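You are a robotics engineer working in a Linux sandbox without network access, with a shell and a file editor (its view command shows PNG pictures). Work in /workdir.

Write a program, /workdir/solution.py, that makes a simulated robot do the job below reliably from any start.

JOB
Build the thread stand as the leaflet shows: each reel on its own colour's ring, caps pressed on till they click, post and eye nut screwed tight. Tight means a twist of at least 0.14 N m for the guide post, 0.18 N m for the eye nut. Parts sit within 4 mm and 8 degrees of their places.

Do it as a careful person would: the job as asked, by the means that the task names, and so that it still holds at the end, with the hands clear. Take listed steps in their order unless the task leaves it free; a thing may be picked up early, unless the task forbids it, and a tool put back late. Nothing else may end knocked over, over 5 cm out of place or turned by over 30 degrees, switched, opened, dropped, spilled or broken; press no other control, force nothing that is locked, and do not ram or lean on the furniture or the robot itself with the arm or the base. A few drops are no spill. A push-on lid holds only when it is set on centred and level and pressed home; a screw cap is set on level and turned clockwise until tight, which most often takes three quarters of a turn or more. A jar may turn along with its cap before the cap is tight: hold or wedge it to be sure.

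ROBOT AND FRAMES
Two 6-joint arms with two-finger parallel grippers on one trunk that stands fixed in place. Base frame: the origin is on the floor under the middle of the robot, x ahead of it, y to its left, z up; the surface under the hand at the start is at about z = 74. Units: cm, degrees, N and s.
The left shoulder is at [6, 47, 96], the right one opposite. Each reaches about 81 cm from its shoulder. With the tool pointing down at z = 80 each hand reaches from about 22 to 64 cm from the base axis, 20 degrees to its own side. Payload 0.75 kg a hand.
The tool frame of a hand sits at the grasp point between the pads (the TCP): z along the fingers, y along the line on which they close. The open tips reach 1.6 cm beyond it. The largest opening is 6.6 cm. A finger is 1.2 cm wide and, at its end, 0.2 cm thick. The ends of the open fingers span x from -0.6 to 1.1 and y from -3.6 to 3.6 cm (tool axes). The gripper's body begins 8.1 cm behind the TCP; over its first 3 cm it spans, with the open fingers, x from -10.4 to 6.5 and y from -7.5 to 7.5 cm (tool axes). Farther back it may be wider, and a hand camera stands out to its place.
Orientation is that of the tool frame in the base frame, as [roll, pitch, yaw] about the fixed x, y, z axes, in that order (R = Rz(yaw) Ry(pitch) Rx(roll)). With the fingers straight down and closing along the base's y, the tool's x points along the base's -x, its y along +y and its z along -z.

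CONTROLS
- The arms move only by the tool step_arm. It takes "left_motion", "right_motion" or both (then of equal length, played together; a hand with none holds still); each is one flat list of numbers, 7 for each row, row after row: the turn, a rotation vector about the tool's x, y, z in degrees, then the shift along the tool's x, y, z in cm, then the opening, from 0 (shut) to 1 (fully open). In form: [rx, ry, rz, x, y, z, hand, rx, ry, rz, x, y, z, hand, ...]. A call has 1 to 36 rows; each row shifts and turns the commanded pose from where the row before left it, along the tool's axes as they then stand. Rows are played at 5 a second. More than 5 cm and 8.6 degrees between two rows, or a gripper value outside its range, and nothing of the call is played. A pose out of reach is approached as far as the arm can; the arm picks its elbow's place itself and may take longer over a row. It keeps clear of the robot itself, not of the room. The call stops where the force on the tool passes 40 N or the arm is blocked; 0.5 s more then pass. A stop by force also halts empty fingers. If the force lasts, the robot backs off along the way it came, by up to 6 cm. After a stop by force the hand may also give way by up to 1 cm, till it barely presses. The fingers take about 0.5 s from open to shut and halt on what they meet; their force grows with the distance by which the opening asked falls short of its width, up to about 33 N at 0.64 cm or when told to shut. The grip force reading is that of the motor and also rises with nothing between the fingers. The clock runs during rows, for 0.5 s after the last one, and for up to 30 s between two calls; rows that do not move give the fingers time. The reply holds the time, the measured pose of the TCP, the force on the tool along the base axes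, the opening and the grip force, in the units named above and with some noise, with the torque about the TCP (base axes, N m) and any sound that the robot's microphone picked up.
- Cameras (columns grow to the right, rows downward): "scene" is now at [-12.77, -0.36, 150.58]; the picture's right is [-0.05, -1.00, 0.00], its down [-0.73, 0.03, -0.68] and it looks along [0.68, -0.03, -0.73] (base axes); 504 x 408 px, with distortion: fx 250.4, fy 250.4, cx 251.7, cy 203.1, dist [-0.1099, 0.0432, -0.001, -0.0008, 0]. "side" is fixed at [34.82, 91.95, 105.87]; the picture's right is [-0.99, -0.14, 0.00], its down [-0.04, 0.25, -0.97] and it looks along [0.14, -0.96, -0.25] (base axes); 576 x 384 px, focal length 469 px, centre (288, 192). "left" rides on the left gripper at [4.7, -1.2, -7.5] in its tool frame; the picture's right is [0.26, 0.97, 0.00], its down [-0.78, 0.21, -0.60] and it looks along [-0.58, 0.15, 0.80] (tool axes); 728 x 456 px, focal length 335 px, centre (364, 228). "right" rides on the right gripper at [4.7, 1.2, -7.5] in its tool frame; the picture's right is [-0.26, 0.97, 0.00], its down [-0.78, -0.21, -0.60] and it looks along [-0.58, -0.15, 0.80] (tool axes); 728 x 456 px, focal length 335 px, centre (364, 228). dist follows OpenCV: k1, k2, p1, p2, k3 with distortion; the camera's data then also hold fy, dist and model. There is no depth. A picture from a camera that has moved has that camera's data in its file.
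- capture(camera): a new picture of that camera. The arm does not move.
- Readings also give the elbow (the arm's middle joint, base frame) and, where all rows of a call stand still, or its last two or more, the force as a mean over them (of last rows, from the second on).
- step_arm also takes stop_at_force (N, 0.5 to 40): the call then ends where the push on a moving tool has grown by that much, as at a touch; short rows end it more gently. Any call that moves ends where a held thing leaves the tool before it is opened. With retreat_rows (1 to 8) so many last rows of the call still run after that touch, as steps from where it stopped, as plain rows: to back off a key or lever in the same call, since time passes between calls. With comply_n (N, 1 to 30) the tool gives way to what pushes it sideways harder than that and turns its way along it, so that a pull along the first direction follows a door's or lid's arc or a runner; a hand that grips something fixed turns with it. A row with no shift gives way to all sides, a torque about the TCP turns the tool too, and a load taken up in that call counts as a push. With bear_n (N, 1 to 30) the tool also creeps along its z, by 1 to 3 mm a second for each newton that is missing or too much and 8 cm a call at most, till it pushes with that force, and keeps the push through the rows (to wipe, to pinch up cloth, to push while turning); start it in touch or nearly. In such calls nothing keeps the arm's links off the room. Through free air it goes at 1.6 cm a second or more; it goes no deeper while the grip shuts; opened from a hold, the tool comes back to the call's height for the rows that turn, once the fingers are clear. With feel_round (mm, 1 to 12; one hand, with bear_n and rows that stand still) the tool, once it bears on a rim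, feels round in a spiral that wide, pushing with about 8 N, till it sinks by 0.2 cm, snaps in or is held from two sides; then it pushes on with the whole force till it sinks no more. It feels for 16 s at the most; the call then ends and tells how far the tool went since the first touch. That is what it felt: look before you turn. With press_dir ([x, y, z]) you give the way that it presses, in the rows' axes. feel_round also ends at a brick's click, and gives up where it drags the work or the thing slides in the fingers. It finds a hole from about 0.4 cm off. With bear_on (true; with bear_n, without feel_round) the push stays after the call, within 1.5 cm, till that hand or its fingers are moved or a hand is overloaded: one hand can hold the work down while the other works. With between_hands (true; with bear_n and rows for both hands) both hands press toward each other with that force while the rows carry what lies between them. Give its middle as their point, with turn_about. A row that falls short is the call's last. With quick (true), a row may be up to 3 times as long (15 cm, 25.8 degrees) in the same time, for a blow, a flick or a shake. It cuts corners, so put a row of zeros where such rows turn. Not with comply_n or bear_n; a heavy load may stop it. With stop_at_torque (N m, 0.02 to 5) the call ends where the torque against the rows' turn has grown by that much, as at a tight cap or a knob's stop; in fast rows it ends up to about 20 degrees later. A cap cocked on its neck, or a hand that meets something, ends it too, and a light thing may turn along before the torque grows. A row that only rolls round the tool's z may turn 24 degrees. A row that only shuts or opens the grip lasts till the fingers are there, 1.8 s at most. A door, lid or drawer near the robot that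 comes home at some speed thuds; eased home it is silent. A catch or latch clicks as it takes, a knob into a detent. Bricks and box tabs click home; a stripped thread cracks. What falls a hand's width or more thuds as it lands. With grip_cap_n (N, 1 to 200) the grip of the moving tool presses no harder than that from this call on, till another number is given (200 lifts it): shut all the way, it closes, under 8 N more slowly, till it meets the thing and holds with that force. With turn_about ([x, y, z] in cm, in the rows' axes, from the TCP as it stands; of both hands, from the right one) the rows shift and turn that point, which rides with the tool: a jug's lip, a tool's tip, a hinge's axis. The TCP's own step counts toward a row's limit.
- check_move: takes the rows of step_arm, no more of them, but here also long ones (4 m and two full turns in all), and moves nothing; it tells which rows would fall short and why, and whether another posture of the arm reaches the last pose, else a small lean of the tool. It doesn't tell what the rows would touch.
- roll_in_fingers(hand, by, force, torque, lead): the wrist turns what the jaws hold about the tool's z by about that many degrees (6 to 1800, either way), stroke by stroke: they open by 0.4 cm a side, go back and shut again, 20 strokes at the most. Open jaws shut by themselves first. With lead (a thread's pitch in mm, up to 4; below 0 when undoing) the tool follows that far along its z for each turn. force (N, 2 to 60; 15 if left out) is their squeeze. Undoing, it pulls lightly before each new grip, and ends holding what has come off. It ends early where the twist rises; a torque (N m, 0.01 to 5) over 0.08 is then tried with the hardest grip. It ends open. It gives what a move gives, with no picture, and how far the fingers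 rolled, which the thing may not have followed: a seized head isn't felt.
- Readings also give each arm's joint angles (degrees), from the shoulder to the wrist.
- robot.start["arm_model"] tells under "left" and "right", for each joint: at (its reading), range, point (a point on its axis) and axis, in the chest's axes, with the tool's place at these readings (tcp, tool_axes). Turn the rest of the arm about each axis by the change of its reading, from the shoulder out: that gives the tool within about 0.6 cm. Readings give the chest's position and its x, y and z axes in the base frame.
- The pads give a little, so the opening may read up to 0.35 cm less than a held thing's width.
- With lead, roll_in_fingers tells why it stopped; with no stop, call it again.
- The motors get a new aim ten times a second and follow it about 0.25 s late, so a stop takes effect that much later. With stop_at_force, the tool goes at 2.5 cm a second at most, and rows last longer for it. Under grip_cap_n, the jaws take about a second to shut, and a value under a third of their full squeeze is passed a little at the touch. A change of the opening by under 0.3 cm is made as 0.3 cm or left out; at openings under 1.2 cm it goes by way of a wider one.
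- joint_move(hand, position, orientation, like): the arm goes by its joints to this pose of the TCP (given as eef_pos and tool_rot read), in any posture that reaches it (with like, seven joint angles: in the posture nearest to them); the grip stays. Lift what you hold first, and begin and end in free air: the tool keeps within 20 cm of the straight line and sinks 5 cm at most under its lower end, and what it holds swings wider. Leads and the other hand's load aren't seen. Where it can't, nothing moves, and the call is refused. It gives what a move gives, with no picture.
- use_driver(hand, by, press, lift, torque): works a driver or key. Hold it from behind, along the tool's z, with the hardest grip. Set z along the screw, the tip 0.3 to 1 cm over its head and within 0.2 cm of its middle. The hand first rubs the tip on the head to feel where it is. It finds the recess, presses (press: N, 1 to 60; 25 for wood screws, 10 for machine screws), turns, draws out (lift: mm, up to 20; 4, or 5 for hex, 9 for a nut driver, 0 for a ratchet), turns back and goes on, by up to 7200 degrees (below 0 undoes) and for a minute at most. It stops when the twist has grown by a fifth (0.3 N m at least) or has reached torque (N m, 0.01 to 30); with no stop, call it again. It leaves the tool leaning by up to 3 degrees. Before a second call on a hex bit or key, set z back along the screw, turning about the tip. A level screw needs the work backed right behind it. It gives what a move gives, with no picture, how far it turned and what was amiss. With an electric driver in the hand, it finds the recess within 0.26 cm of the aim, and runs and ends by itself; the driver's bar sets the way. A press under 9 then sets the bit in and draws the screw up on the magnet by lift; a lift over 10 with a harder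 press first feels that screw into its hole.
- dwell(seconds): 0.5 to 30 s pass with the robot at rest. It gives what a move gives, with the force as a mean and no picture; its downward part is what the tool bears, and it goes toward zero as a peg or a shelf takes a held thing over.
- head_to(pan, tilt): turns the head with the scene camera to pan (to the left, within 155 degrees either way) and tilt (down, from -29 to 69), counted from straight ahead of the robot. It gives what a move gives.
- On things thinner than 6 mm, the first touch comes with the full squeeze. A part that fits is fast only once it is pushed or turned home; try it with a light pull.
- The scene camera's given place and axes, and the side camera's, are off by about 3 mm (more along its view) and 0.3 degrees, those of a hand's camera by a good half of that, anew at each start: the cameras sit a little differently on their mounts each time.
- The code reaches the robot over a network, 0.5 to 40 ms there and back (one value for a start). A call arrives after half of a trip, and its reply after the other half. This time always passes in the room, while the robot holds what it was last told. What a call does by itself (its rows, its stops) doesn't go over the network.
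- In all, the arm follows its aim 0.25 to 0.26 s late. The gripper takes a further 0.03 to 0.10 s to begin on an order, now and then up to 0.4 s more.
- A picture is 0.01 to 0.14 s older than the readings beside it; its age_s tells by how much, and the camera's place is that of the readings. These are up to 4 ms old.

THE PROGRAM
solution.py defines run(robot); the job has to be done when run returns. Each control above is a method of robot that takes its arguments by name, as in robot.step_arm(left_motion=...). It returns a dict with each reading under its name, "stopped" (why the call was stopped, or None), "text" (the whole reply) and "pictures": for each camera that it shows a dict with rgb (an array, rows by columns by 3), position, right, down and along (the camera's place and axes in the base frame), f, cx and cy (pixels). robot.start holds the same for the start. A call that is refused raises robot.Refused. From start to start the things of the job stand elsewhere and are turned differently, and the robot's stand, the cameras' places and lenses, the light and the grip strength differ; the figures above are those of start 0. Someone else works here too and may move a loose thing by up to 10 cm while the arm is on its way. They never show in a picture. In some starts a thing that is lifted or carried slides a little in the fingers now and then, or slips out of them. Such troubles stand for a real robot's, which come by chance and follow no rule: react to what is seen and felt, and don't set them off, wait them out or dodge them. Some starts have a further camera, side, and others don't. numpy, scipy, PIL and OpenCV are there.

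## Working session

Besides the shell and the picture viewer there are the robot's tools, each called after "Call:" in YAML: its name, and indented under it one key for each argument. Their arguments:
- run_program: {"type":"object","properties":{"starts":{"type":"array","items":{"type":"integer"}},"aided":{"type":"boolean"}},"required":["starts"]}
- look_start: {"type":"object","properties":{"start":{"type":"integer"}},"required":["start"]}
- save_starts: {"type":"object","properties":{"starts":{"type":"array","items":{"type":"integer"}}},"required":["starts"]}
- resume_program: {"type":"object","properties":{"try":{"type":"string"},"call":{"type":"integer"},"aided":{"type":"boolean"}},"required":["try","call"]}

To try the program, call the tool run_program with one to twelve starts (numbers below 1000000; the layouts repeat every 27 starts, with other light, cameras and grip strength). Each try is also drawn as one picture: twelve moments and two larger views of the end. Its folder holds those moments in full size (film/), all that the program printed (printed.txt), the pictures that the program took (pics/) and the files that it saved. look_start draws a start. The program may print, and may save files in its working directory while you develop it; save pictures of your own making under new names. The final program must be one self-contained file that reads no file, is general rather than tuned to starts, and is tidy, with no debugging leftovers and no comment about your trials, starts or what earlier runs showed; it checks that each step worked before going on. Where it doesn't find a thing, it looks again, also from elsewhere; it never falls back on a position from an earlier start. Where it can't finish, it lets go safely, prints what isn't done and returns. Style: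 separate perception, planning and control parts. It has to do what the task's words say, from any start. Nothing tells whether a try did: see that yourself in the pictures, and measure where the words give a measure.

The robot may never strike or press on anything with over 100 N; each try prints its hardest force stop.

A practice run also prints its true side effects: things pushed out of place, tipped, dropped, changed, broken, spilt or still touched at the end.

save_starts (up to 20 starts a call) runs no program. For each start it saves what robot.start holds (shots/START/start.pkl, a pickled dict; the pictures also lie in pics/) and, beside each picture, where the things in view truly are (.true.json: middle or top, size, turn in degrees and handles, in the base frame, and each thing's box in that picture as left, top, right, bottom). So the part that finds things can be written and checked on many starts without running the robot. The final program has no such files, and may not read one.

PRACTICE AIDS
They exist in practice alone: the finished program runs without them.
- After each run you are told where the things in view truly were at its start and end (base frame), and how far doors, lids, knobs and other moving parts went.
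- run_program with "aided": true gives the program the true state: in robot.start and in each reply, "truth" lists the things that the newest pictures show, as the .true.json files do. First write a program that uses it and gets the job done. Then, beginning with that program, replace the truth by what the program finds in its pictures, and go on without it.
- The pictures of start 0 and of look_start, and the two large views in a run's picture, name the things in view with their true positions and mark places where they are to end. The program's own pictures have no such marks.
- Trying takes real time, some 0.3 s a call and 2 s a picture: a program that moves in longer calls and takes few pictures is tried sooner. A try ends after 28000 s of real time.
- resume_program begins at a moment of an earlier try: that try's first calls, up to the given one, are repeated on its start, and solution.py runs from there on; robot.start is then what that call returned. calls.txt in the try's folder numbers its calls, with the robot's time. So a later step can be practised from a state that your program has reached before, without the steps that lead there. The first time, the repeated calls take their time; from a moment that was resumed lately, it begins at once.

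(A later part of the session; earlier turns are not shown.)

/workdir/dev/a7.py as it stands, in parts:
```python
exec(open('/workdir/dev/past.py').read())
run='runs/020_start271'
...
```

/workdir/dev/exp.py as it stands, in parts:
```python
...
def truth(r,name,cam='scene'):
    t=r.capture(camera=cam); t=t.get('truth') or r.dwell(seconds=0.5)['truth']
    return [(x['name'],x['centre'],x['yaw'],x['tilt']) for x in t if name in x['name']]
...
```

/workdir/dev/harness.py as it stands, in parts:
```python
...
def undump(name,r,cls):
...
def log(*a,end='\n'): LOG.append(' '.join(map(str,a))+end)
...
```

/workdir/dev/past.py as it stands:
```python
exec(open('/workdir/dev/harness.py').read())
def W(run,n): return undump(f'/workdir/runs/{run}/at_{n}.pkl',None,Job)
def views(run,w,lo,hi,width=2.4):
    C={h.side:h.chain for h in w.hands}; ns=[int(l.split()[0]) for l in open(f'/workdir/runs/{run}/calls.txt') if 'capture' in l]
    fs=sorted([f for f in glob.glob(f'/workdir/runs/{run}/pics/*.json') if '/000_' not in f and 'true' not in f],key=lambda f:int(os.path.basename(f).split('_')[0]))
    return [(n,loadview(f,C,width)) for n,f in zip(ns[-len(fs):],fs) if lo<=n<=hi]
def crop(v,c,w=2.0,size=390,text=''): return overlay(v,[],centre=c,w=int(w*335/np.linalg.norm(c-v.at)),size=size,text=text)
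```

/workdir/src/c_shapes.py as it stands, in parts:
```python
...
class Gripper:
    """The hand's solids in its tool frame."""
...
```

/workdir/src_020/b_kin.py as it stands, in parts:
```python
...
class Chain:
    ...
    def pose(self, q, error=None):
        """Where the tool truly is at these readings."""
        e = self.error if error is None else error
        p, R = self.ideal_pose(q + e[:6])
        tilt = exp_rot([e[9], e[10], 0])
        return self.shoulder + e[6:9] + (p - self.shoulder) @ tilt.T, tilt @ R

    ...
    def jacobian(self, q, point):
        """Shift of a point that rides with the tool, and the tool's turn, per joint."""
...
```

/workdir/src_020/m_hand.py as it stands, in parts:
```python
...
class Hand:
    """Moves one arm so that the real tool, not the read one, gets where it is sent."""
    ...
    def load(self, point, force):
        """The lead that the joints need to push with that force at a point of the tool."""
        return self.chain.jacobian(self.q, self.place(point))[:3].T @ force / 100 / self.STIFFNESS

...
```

```bash
cd /workdir; for p in "280 out.of.reach" "285 out.of.reach" "281 doesn.t.reach"; do set -- $p; echo == $1; grep -m1 -B7 -A9 "Setback.*$2" runs/020_start$1/log.txt | cut -c1-200; done; echo; grep -H "TRUTH" runs/020_*/log.txt | cut -c10-120 | grep -v "eye nut" | head -40
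```

```text
== 280
#605 t1136 set_down [42.16 16.99 76.34] [0.87 0.50 0.00] lean 56
      TRUTH #606 reel cap [43.0, 16.3, 80.0] 87
    left [('cap', [42.2, 16.8, 76.3], 89)]
#614 t1152 take cap left [42.20 16.79 76.27] [0.88 0.47 0.00] lean 47 pitch -42 hold [0.68 0.00 0.73]
    held [0.63 0.06 0.70] -43 w 2.46
#625 t1176 enter cap on the silver reel lean 43
    #635 t1193 hover r -0.02 t -0.07 z 0.32 | peck r -0.29 t 0.03 z -0.68   #643 step_arm None ["left hand out of reach, approached as far as the arm can: row 1 (row 1: the arm would meet the robot's 
!!! Setback: the left hand stopped: out of reach.
#643 t1201 recover [('left', 2.46, 'cap'), ('right', 3.99, None)]
#646 t1204 set_down [44.15 10.99 76.34] [0.50 0.87 0.00] lean 48
      TRUTH #647 reel cap [40.8, 12.6, 76.4] 45
      in hand #650 t1219 moved [-0.14 -0.03 -0.26] 6.4 deg
      trim failed #656 t1228
 | peck r -9.31 t 13.93 z -8.96      follow_up cap 0.26/87 [0.07 0.79 0.11]
#667 t1245 study [43.51 11.38 76.10] 2 + [('cap', [43.2, 10.9, 75.6], 0)] - [] missing []
    left [('cap', [43.2, 10.9, 75.6], 0)]
    seen cap on the silver reel 0.22/144 [-0.17 0.04 -0.02] 1.6
== 285
    left [('cap', [41.9, 27.2, 76.3], 89)]
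#630 t1093 take cap left [41.86 27.21 76.27] [-0.50 -0.87 0.00] lean 53 pitch -36 hold [0.64 0.00 0.70]
      in hand #640 t1110 moved [-0.08 0.06 -0.20] 2.2 deg
    held [0.57 0.06 0.56] -38 w 2.45
#640 t1110 enter cap on the silver reel lean 38
      TRUTH #641 reel cap [38.9, 12.4, 89.8] 60
    #648 t1129 hover r 0.03 t -0.08 z 0.31 | peck r -0.04 t -0.10 z -0.35   #657 step_arm None ["left hand out of reach, approached as far as the arm can: row 1 (row 1: the arm would meet the robot's 
!!! Setback: the left hand stopped: out of reach.
#657 t1137 recover [('left', 2.45, 'cap'), ('right', 3.96, None)]
#660 t1140 set_down [39.85 15.22 76.34] [0.50 0.87 0.00] lean 52
      TRUTH #661 reel cap [37.7, 16.4, 76.4] 55
      in hand #664 t1157 moved [-0.19 -0.05 -0.34] 2.5 deg
 | peck r -12.54 t 16.40 z -8.70      TRUTH #672 reel cap [39.4, 14.0, 75.7] 0
      follow_up cap 0.29/93 [-0.29 -0.50 -0.15]
#679 t1179 study [39.89 15.38 76.10] 2 + [('cap', [39.2, 14.3, 75.6], 0)] - [] missing []
    left [('cap', [39.2, 14.3, 75.6], 0)]
    seen cap on the silver reel 0.22/114 [0.05 0.23 0.09] 1.7
== 281
    seen cap on the blue reel 0.76/97 [-0.04 -0.05 0.17] 3.1
#576 t1004 take cap left [49.88 37.88 75.09] [-0.16 -0.22 0.96] lean 3 pitch -18 hold [0.20 0.00 1.58]
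      in hand #585 t1021 moved [0.10 0.10 -0.19] 3.3 deg
    held [0.20 0.10 1.38] -21 w 2.36
#585 t1021 enter cap on the silver reel lean 21
      TRUTH #586 reel cap [46.5, 18.0, 86.1] 36
      in hand #588 t1032 moved [-0.00 -0.13 0.70] 11.3 deg
!!! Setback: the left hand doesn't reach there.
#588 t1032 recover [('left', 2.36, 'cap'), ('right', 4.03, None)]
#591 t1035 set_down [42.14 22.89 75.65] [0.00 0.00 1.00] lean 32
      TRUTH #592 reel cap [42.2, 22.6, 78.5] 66
      in hand #593 t1046 moved [0.03 0.12 -0.77] 11.2 deg
   #598 step_arm stopped in row 5 (left hand): the held thing left the tool; the commanded pose is now the measured one ['stopped in row 5 (left hand): the held thing left the tool; the commanded pose
!!! Setback: the left hand stopped: stopped in row 5 (left hand): the held thing left the tool; the commanded pose is now the measured one.
#598 t1055 recover [('left', 0.0, 'cap'), ('right', 4.03, None)]
      TRUTH #601 reel cap [42.7, 25.3, 75.7] 0
    seen cap on the silver reel 0.20/148 [-0.18 -0.11 -0.13] 0.3

start271/log.txt:      TRUTH #97 thread stand base [40.1, -6.7, 77.2] 0
start271/log.txt:      TRUTH #98 thread stand base [38.7, -6.8, 77.2] 0
start271/log.txt:      TRUTH #99 thread stand base [37.9, -7.0, 77.2] 0
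start279/log.txt:      TRUTH #96 silver silk reel [46.3, -25.8, 88.7] 148
start279/log.txt:      TRUTH #97 silver silk reel [50.4, -32.7, 80.8] 179
start279/log.txt:      TRUTH #123 thread stand base [46.5, -5.6, 77.2] 0
start279/log.txt:      TRUTH #124 thread stand base [45.1, -5.9, 77.2] 0
start279/log.txt:      TRUTH #125 thread stand base [43.9, -6.2, 77.2] 0
start279/log.txt:      TRUTH #126 thread stand base [42.7, -6.6, 77.2] 0
start279/log.txt:      TRUTH #127 thread stand base [41.5, -6.9, 77.2] 0
start279/log.txt:      TRUTH #335 teal silk reel [52.1, -16.0, 105.6] 21
start279/log.txt:      TRUTH #538 reel cap [46.0, 9.8, 86.8] 17
start279/log.txt:      TRUTH #586 reel cap [46.8, -18.2, 90.2] 64
start280/log.txt:      TRUTH #112 green silk reel [55.8, -27.7, 80.6] 179
start280/log.txt:      TRUTH #137 thread stand base [45.3, 2.3, 77.2] 0
start280/log.txt:      TRUTH #138 thread stand base [44.0, 2.2, 77.2] 0
start280/log.txt:      TRUTH #139 thread stand base [42.8, 2.1, 77.2] 0
start280/log.txt:      TRUTH #140 thread stand base [41.6, 2.1, 77.2] 0
start280/log.txt:      TRUTH #142 thread stand base [41.0, 1.4, 77.2] 0
start280/log.txt:      TRUTH #144 thread stand base [40.9, -0.2, 77.2] 0
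start280/log.txt:      TRUTH #145 thread stand base [41.1, -1.2, 77.2] 0
start280/log.txt:      TRUTH #146 thread stand base [41.3, -2.4, 77.2] 0
start280/log.txt:      TRUTH #147 thread stand base [41.4, -3.7, 77.2] 0
start280/log.txt:      TRUTH #148 thread stand base [41.4, -5.0, 77.2] 0
start280/log.txt:      TRUTH #149 thread stand base [41.3, -6.3, 77.2] 0
start280/log.txt:      TRUTH #170 spindle [54.4, 1.2, 81.9] 1
start280/log.txt:      TRUTH #606 reel cap [43.0, 16.3, 80.0] 87
start280/log.txt:      TRUTH #647 reel cap [40.8, 12.6, 76.4] 45
start280/log.txt:      TRUTH #686 reel cap [30.1, 51.3, 105.5] 13
start281/log.txt:      TRUTH #86 reel cap [48.5, -12.1, 96.5] 8
start281/log.txt:      TRUTH #87 reel cap [48.9, -28.8, 77.9] 1
start281/log.txt:      TRUTH #117 thread stand base [39.6, 0.3, 77.2] 0
start281/log.txt:      TRUTH #118 thread stand base [38.7, -0.1, 77.2] 0
start281/log.txt:      TRUTH #119 thread stand base [37.5, -0.4, 77.2] 0
start281/log.txt:      TRUTH #120 thread stand base [36.1, -0.7, 77.2] 0
start281/log.txt:      TRUTH #121 thread stand base [35.2, -0.9, 77.2] 0
start281/log.txt:      TRUTH #403 blue silk reel [38.4, 10.7, 88.2] 129
start281/log.txt:      TRUTH #461 reel cap [50.2, -25.9, 75.7] 1
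start281/log.txt:      TRUTH #462 reel cap [50.5, -25.1, 75.7] 0
start281/log.txt:      TRUTH #463 reel cap [51.7, -21.0, 75.7] 0
```

```bash
cd /workdir; cat > dev/a10.py <<'E'
import pickle,glob,sys,numpy as np
for run in sorted(glob.glob('runs/%s_*'%sys.argv[1])):
    T=pickle.load(open(run+'/truth.pkl','rb')); o=[]; last=None
    for n,t,tr in T:
        b=[x for x in tr if isinstance(x,dict) and x['name']=='thread stand base']
        if b:
            c=np.r_[b[0]['centre'],b[0]['yaw']/8]
            if last is None or np.abs(c-last).max()>0.35: o.append('#%d(%.1f,%.1f,%d)'%(n,c[0],c[1],c[3]*8)+('Z%.1f'%c[2] if abs(c[2]-77.2)>0.15 else '')); last=c
    k=[i for i in range(len(o)) if i==0 or i==len(o)-1 or int(o[i+1][1:].split('(')[0])-int(o[i][1:].split('(')[0])>3]
    print(run[-3:],' '.join(o[i] for i in k))
E
python dev/a10.py 020
```

```text
271 #1(48.1,-6.3,-175) #99(37.9,-7.0,-179)
279 #1(54.2,-4.0,96) #127(41.5,-6.9,89)
280 #1(53.5,2.0,-172) #150(41.2,-6.9,-163) #647(40.3,-6.4,-165) #1092(39.3,-7.2,-168) #1151(39.0,-8.4,-168) #1180(38.9,-8.9,-168)
281 #1(47.9,2.5,-176) #121(35.2,-0.9,-179)
285 #1(50.0,-2.0,-114) #161(36.3,-2.1,-119) #376(36.1,-2.5,-121) #659(35.6,-2.1,-123) #762(35.4,-2.1,-126)
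286 #1(33.5,13.9,-88)
287 #1(46.0,3.8,-176) #143(36.1,-2.6,179) #969(35.9,-3.0,178) #1141(35.1,-3.9,175) #1193(34.6,-5.0,175)
291 #1(47.7,-7.0,-90) #102(36.4,-3.0,-88)
295 #1(54.5,0.3,96) #149(41.2,-7.2,106) #913(41.1,-7.6,105)
```

```bash
cd /workdir; grep -h "out of reach, appr" runs/020_start28*/printed.txt runs/020_start28*/log.txt | cut -c1-400; sed -n '633,648p' runs/020_start280/calls.txt; cat src/b_kin.py; cat > dev/a11.py <<'E'
import pickle,sys,numpy as np
for s,lo,hi in ((280,633,660),(285,646,665)):
    T=pickle.load(open(f'runs/020_start{s}/truth.pkl','rb'))
    for n,t,tr in T:
        if lo<=n<=hi:
            b=[x for x in tr if x['name']=='thread stand base']; c=[x for x in tr if x['name']=='reel cap' and x['tilt']>1 or x['name']=='reel cap' and x['centre'][2]>85]
            print(s,n,[(x['centre'],x['yaw'],x['tilt']) for x in b],[(x['centre'],x['tilt']) for x in c])
E
python dev/a11.py
```

```text
    #635 t1193 hover r -0.02 t -0.07 z 0.32 | peck r -0.29 t 0.03 z -0.68   #643 step_arm None ["left hand out of reach, approached as far as the arm can: row 1 (row 1: the arm would meet the robot's body; short by 1.3 cm and 2.0 degrees)"]
    #648 t1129 hover r 0.03 t -0.08 z 0.31 | peck r -0.04 t -0.10 z -0.35   #657 step_arm None ["left hand out of reach, approached as far as the arm can: row 1 (row 1: the arm would meet the robot's body; short by 1.1 cm and 2.0 degrees)"]
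633 1190.7 s step_arm
634 1192.2 s step_arm
635 1193.7 s step_arm
636 1195.1 s step_arm
637 1196.0 s step_arm
638 1196.9 s step_arm
639 1197.9 s step_arm
640 1198.8 s step_arm
641 1199.7 s step_arm
642 1200.7 s step_arm
643 1201.4 s step_arm
644 1202.3 s step_arm
645 1203.7 s step_arm
646 1204.6 s step_arm
647 1217.7 s step_arm
648 1218.6 s step_arm


# =============================================================================
# Kinematics
# =============================================================================

def unit(v):
    return v / np.linalg.norm(v, axis=-1, keepdims=True)


def exp_rot(w):
    return Rotation.from_rotvec(w).as_matrix()


def log_rot(R):
    return Rotation.from_matrix(R).as_rotvec()


def rot_y(a):
    c, s = np.cos(a), np.sin(a)
    o = np.zeros_like(c)
    return np.stack([c, o, s, o, o + 1, o, -s, o, c], -1).reshape(*o.shape, 3, 3)


def rot_z(a):
    c, s = np.cos(a), np.sin(a)
    o = np.zeros_like(c)
    return np.stack([c, -s, o, s, c, o, o, o, o + 1], -1).reshape(*o.shape, 3, 3)


def inverse(R):
    return np.swapaxes(R, -1, -2)


def level(heading):
    """The level direction with this heading."""
    return rot_z(heading)[..., 0]


def angle_between(a, b):
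    return math.acos(np.clip(unit(a) @ unit(b), -1, 1))


def frame_about(axis):
    """Axes whose z is the given one and whose y lies level."""
    y = unit(np.cross(UP, axis)) if abs(axis[2]) < 0.9999 else unit(np.cross(axis, [1.0, 0, 0]))
    return np.array([np.cross(y, axis), y, axis]).T


def turn_onto(a, b):
    """The least turn that takes direction a to direction b."""
    normal = np.cross(a, b)
    return exp_rot(normal * angle_between(a, b) / max(np.linalg.norm(normal), 1e-9))


def tool_rot(heading, lean):
    """Fingers down, then leaning so that they point toward the heading."""
    return rot_z(heading) @ rot_y(np.pi - lean)


def grid(*ranges):
    """Every combination of the values, as one flat array for each range."""
    return [g.ravel() for g in np.meshgrid(*ranges, indexing="ij")]


def picture_axes(picture):
    u, _, vt = np.linalg.svd(np.array([picture["right"], picture["down"], picture["along"]]).T)
    return u @ vt


def tool_reading(reply, side):
    R = Rotation.from_euler("xyz", reply[side + "_tool_rot"], degrees=True).as_matrix()
    return np.array(reply[side + "_eef_pos"]), R


class Chain:
    """One arm.  Joint vectors, single or stacked, hold what the motors read; `error`
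    holds how the real arm differs: 6 joint zeros, the shoulder's shift (3) and tilt (2),
    and the hand camera's shift (3) and turn (3) on its mount."""

    ELBOW_BEND = math.atan2(6, 30)
    LOW = np.radians([-100, -90, 26, -150, 14, -165])
    HIGH = np.radians([100, 68, 160, 150, 120, 165])

    def __init__(self, start, side):
        model = start["arm_model"][side]
        point = np.array(model["point"])
        self.shoulder = point[1] + start["chest position"]
        self.upper = np.linalg.norm(point[3] - point[1])
        self.fore = np.linalg.norm(point[5] - point[3])
        self.hand = np.linalg.norm(model["tcp"] - point[5])
        self.error = np.zeros(17)
        p, R = tool_reading(start, side)
        eye = start["pictures"][side]
        self.eye_at = R.T @ (eye["position"] - p)
        self.eye_rot = R.T @ picture_axes(eye)

    def ideal_links(self, q):
        """Elbow, wrist, TCP and tool axes of the ideal arm."""
        A = rot_z(q[..., 0])
        elbow = self.shoulder + self.upper * (A @ rot_y(q[..., 1] + self.ELBOW_BEND))[..., 2]
        A = A @ rot_y(q[..., 1] + q[..., 2])
        wrist = elbow + self.fore * A[..., 2]
        R = A @ rot_z(q[..., 3]) @ rot_y(q[..., 4]) @ rot_z(q[..., 5])
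        return elbow, wrist, wrist + self.hand * R[..., 2], R

    def ideal_pose(self, q):
        return self.ideal_links(q)[2:]

    def ideal_joints(self, p, R):
        """Inverse kinematics of the ideal arm; beyond its reach the arm is stretched out."""
        x, y, z = np.moveaxis(p - self.hand * R[..., 2] - self.shoulder, -1, 0)
        cosine = (x * x + y * y + z * z - self.upper ** 2 - self.fore ** 2) / (2 * self.upper * self.fore)
        bend = np.arccos(np.clip(cosine, -1, 1))
        q1 = np.arctan2(y, x)
        q2 = (np.arctan2(np.hypot(x, y), z) - self.ELBOW_BEND
              - np.arctan2(self.fore * np.sin(bend), self.upper + self.fore * np.cos(bend)))
        q3 = bend + self.ELBOW_BEND
        M = inverse(rot_z(q1) @ rot_y(q2 + q3)) @ R
        return np.stack([q1, q2, q3, np.arctan2(M[..., 1, 2], M[..., 0, 2]),
                         np.arccos(np.clip(M[..., 2, 2], -1, 1)), np.arctan2(M[..., 2, 1], -M[..., 2, 0])], -1)

    def pose(self, q, error=None):
        """Where the tool truly is at these readings."""
        e = self.error if error is None else error
        p, R = self.ideal_pose(q + e[:6])
        tilt = exp_rot([e[9], e[10], 0])
        return self.shoulder + e[6:9] + (p - self.shoulder) @ tilt.T, tilt @ R

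    def eye(self, q, error=None):
        """Where the hand camera truly is at these readings."""
        e = self.error if error is None else error
        p, R = self.pose(q, e)
        return p + R @ (self.eye_at + e[11:14]), R @ exp_rot(e[14:17]) @ self.eye_rot

    def solve(self, p, R):
        """The readings that truly put the tool there; see `slack`."""
        e = self.error
        tilt = exp_rot([-e[9], -e[10], 0])
        return self.ideal_joints(self.shoulder + (p - self.shoulder - e[6:9]) @ tilt.T, tilt @ R) - e[:6]

    def slack(self, q):
        """How far the joints are from their limits; below 0 the pose is not to be had."""
        return np.minimum(q - self.LOW, self.HIGH - q).min(-1)

    def stretch(self, q):
        """How far the wrist is from the shoulder."""
        return (self.upper + self.fore) * np.cos((q[..., 2] + self.error[2] - self.ELBOW_BEND) / 2)

    def jacobian(self, q, point):
        """Shift of a point that rides with the tool, and the tool's turn, per joint."""
        q = q + self.error[:6]
        elbow, wrist, _, R = self.ideal_links(q)
        A = rot_z(q[0])
        B = A @ rot_y(q[1] + q[2]) @ rot_z(q[3])
        axes = np.array([UP, A[:, 1], A[:, 1], B[:, 2], B[:, 1], R[:, 2]])
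        pivots = np.array([self.shoulder, self.shoulder, elbow, wrist, wrist, wrist]) + self.error[6:9]
        return np.vstack([np.cross(axes, point - pivots).T, axes.T])
280 633 [([41.1, -7.0, 77.2], -163.0, 0)] [([35.9, -4.3, 86.4], 1)]
280 634 [([41.1, -7.0, 77.2], -163.0, 0)] [([36.1, -4.2, 86.5], 1)]
280 635 [([41.1, -7.0, 77.2], -163.0, 0)] [([35.9, -4.1, 86.1], 1)]
280 636 [([41.1, -7.0, 77.2], -163.0, 0)] [([35.9, -3.8, 85.1], 1)]
280 637 [([41.1, -7.0, 77.2], -163.0, 0)] [([35.9, -3.9, 85.0], 2)]
280 638 [([41.1, -7.0, 77.2], -163.0, 0)] []
280 639 [([41.1, -7.0, 77.2], -163.0, 0)] [([35.7, -3.8, 85.0], 2)]
280 640 [([41.1, -7.0, 77.2], -163.0, 0)] [([35.4, -4.0, 84.9], 3)]
280 641 [([41.1, -7.0, 77.2], -163.0, 0)] [([34.9, -4.0, 84.9], 2)]
280 642 [([41.1, -7.0, 77.2], -163.0, 0)] [([34.6, -4.0, 84.9], 6)]
280 643 [([41.1, -7.0, 77.2], -163.0, 0)] [([34.5, -4.0, 84.9], 6)]
280 644 [([41.1, -7.0, 77.2], -163.0, 0)] [([34.5, -4.0, 84.9], 7)]
280 645 [([41.1, -6.9, 77.2], -163.0, 0)] [([34.1, -3.3, 85.0], 5)]
280 646 [([41.1, -6.9, 77.2], -163.0, 0)] [([34.1, -3.2, 85.0], 5)]
280 647 [([40.3, -6.4, 77.2], -165.0, 0)] [([40.8, 12.6, 76.4], 45)]
280 648 [([40.3, -6.4, 77.2], -165.0, 0)] [([42.0, 12.3, 76.3], 41)]
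280 649 [([40.3, -6.4, 77.2], -165.0, 0)] [([43.0, 11.8, 77.3], 42)]
280 650 [([40.3, -6.4, 77.2], -165.0, 0)] [([43.0, 11.8, 77.3], 42)]
280 651 [([40.3, -6.4, 77.2], -165.0, 0)] [([43.0, 11.7, 76.3], 37)]
280 652 [([40.3, -6.4, 77.2], -165.0, 0)] [([43.3, 11.3, 76.2], 34)]
280 653 [([40.3, -6.4, 77.2], -165.0, 0)] [([43.3, 11.3, 76.3], 33)]
280 654 [([40.3, -6.4, 77.2], -165.0, 0)] [([43.4, 11.3, 76.3], 33)]
280 656 [([40.3, -6.4, 77.2], -165.0, 0)] [([43.4, 11.3, 76.3], 33)]
280 657 [([40.3, -6.4, 77.2], -165.0, 0)] [([43.4, 11.3, 76.2], 33)]
280 658 [([40.3, -6.4, 77.2], -165.0, 0)] [([43.4, 11.3, 76.3], 33)]
280 659 [([40.3, -6.4, 77.2], -165.0, 0)] []
280 660 [([40.3, -6.4, 77.2], -165.0, 0)] []
285 646 [([36.0, -2.3, 77.2], -121.0, 0)] [([30.4, -3.6, 86.3], 2)]
285 647 [([36.0, -2.3, 77.2], -121.0, 0)] [([30.3, -3.6, 86.1], 2)]
285 648 [([36.0, -2.3, 77.2], -121.0, 0)] [([30.3, -3.7, 86.1], 2)]
285 649 [([36.0, -2.3, 77.2], -121.0, 0)] [([30.2, -3.6, 85.5], 2)]
285 650 [([36.0, -2.3, 77.2], -121.0, 0)] [([30.3, -3.8, 85.4], 2)]
285 651 [([36.0, -2.3, 77.2], -121.0, 0)] []
285 652 [([36.0, -2.3, 77.2], -121.0, 0)] []
285 653 [([36.0, -2.3, 77.2], -121.0, 0)] []
285 654 [([36.0, -2.3, 77.2], -121.0, 0)] [([29.9, -3.6, 84.9], 2)]
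285 655 [([36.0, -2.3, 77.2], -121.0, 0)] []
285 656 [([36.0, -2.3, 77.2], -121.0, 0)] [([28.9, -4.0, 84.9], 5)]
285 657 [([36.0, -2.3, 77.2], -121.0, 0)] [([28.6, -4.1, 84.9], 8)]
285 658 [([36.0, -2.3, 77.2], -121.0, 0)] [([28.4, -4.1, 84.8], 11)]
285 659 [([35.6, -2.1, 77.2], -123.0, 0)] [([27.9, -3.3, 85.0], 10)]
285 661 [([35.3, -2.0, 77.2], -125.0, 0)] [([37.7, 16.4, 76.4], 55)]
285 662 [([35.3, -2.0, 77.2], -125.0, 0)] [([38.5, 16.0, 76.8], 54)]
285 663 [([35.3, -2.0, 77.2], -125.0, 0)] [([39.5, 15.2, 78.4], 54)]
285 664 [([35.3, -2.0, 77.2], -125.0, 0)] [([39.5, 15.2, 78.4], 54)]
285 665 [([35.3, -2.0, 77.2], -125.0, 0)] [([39.6, 15.1, 76.5], 57)]
```

```bash
cd /workdir; cat > dev/a12.py <<'E'
exec(open('/workdir/dev/past.py').read())
import re
for run in sorted(glob.glob('runs/020_*')):
    run=run[5:]; L=open(f'runs/{run}/log.txt').read().split('\n'); w=undump(f'runs/{run}/surveyed.pkl',None,Job)
    ent=[(i,int(l.split()[0][1:])) for i,l in enumerate(L) if ' enter cap' in l]
    for i,n in ent:
        hv=[l for l in L[i+1:i+8] if 'hover' in l]
        if not hv: continue
        m=int(hv[0].split()[0][1:]); vs=views(run,w,n,m)
        v=vs[-1][1]; c=v.chain; p,R=c.pose(v.q); lead=c.jacobian(v.q,p+R@Gripper.PAD)[:3].T@(-28*UP)/100/Hand.STIFFNESS
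        print(run[-3:],n,'LR'[c is w.chains[1]],L[i].split()[-1],'q',deg(v.q).round().astype(int),'lead',deg(lead).round().astype(int),re.sub(r'.*?\| peck','',hv[0])[:105])
E
OMP_NUM_THREADS=1 python dev/a12.py
```

```text
279 474 R 0 q [42 41 62 -1 76  0] lead [0 3 2 1 0 0]  r 0.05 t 0.02 z -0.19   #488 step_arm None ['heard: snap']
279 509 L 17 q [-52  51  44   1  64  -2] lead [0 4 3 0 3 0]  r -0.14 t -0.07 z -0.62   #522 step_arm None ['heard: snap']
279 537 L 25 q [-66  53  45  13  58 151] lead [ 0  4  3 -7  4  0]  r 0.00 t 0.02 z -0.48   #550 step_arm None ['heard: snap']
279 585 R 38 q [ 68  54  49 -36  91 -72] lead [ 0  3  2 19 -2  0]  r -0.10 t -0.06 z -0.43   #598 step_arm None ['heard: snap']
280 511 R 0 q [44 46 54 -3 79  2] lead [0 3 2 0 0 0]  r -0.11 t -0.03 z -0.47   #526 step_arm None ['heard: snap']
280 543 R 11 q [51 46 55 -3 68  0] lead [0 4 2 0 2 0]  r -0.08 t 0.04 z -0.53   #556 step_arm None ['heard: snap']
280 573 L 29 q [-61  54  43   0  54  -3] lead [0 4 3 0 4 0]  r 0.00 t -0.18 z -0.14   #588 step_arm None ['heard: snap']
280 625 L 43 q [-73  52  54  43  74  81] lead [  0   4   2 -21  -1   0]  r -0.29 t 0.03 z -0.68   #643 step_arm None ["left hand out of reach, approached as far as the arm can: 
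280 682 L 11 q [-59  42  60  -2  66   3] lead [0 4 2 1 2 0]  r 0.01 t -0.09 z -0.38   #711 step_arm None ['heard: snap']
280 694 L 11 q [-59  42  60  -2  66   3] lead [0 4 2 1 2 0]  r 0.01 t -0.09 z -0.38   #711 step_arm None ['heard: snap']
281 481 R 5 q [52 49 49  0 87 -3] lead [ 0  3  2  0 -1  0]  r -0.25 t -0.04 z -0.60   #496 step_arm None ['heard: snap']
281 509 R 12 q [57 49 47 -1 70 -3] lead [0 4 2 0 2 0]  r -0.11 t -0.19 z -0.21 | bear r -0.11 t -0.28 z -1.09 Fz 29 | bear r -0.21 t -0.28 z -1.47 Fz 26      i
281 553 R 5 q [59 37 71  0 78 -3] lead [ 0  3  2  0 -1  0]  r -0.22 t -0.02 z -0.61   #571 step_arm None ['heard: snap']
281 624 L 5 q [-59  39  66  -4  81   1] lead [ 0  3  2  1 -1  0]  r 0.14 t -0.13 z -0.26   #644 step_arm None ['heard: snap']
285 533 R 6 q [52 50 46 -2 79  3] lead [0 4 2 0 1 0]  r 0.09 t -0.02 z -0.24   #554 step_arm None ['heard: snap']
285 567 R 0 q [51 35 74 -1 72 -2] lead [0 3 2 0 0 0]  r -0.16 t -0.10 z -0.58   #578 step_arm None ['heard: snap']
285 594 L 0 q [-57  39  68   1  73   2] lead [0 3 2 0 0 0]  r -0.06 t 0.30 z -0.57   #605 step_arm None ['heard: snap']
285 640 L 38 q [-78  52  53  39  82  73] lead [  0   3   2 -20  -2   0]  r -0.04 t -0.10 z -0.35   #657 step_arm None ["left hand out of reach, approached as far as the arm can:
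285 708 L 1 q [-65  46  55   1  79   1] lead [0 3 2 0 0 0]  r -0.19 t 0.02 z -0.43   #727 step_arm None ['heard: snap']
287 442 R 6 q [50 46 54  1 85 -4] lead [ 0  3  2 -1 -1  0]  r -0.09 t -0.13 z -0.44   #456 step_arm None ['heard: snap']
287 482 L 5 q [-54  46  54   3  74   0] lead [0 3 2 0 1 0]  r -0.09 t -0.11 z -0.29   #501 step_arm None ['heard: snap']
287 517 R 0 q [58 31 82 -1 67 -1] lead [0 3 2 0 0 0]  r -0.40 t -0.05 z -0.69   #529 step_arm None ['heard: snap']
287 547 L 15 q [-60  29  86  -1  50   2] lead [0 3 2 1 2 0]  r -0.23 t -0.02 z -0.72   #560 step_arm None ['heard: snap']
291 402 R 0 q [50 40 64 -2 74 -2] lead [0 3 2 0 0 0]  r -0.07 t 0.03 z -0.61   #416 step_arm None ['heard: snap']
291 438 L 6 q [-54  45  55   2  72  -5] lead [0 3 2 0 1 0]  r -0.02 t -0.02 z -0.39   #454 step_arm None ['heard: snap']
291 469 L 11 q [-64  47  50   0  68   2] lead [0 4 2 1 2 0]  r -0.30 t -0.09 z -0.49   #484 step_arm None ['heard: snap']
291 517 R 52 q [ 48  30 101  75  39  67] lead [  0   3   2 -16  -3   0]  r -0.03 t 0.17 z -0.51   #531 step_arm None ['heard: snap']
295 441 R 5 q [39 48 50  7 86 32] lead [ 0  3  2 -3 -1  0]  r -0.12 t -0.14 z -0.61   #453 step_arm None ['heard: snap']
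295 468 R 1 q [ 48  56  34   2  88 107] lead [0 4 2 0 0 0]  r -0.13 t 0.07 z -0.39   #484 step_arm None ['heard: snap']
295 499 R 5 q [45 33 78  4 75 -2] lead [ 0  3  2 -1 -1  0]  r -0.20 t -0.04 z -0.59   #511 step_arm None ['heard: snap']
295 536 L 12 q [-59  45  55  -1  67  -2] lead [0 4 2 0 2 0]  r -0.09 t -0.02 z -0.43   #553 step_arm None ['heard: snap']
```

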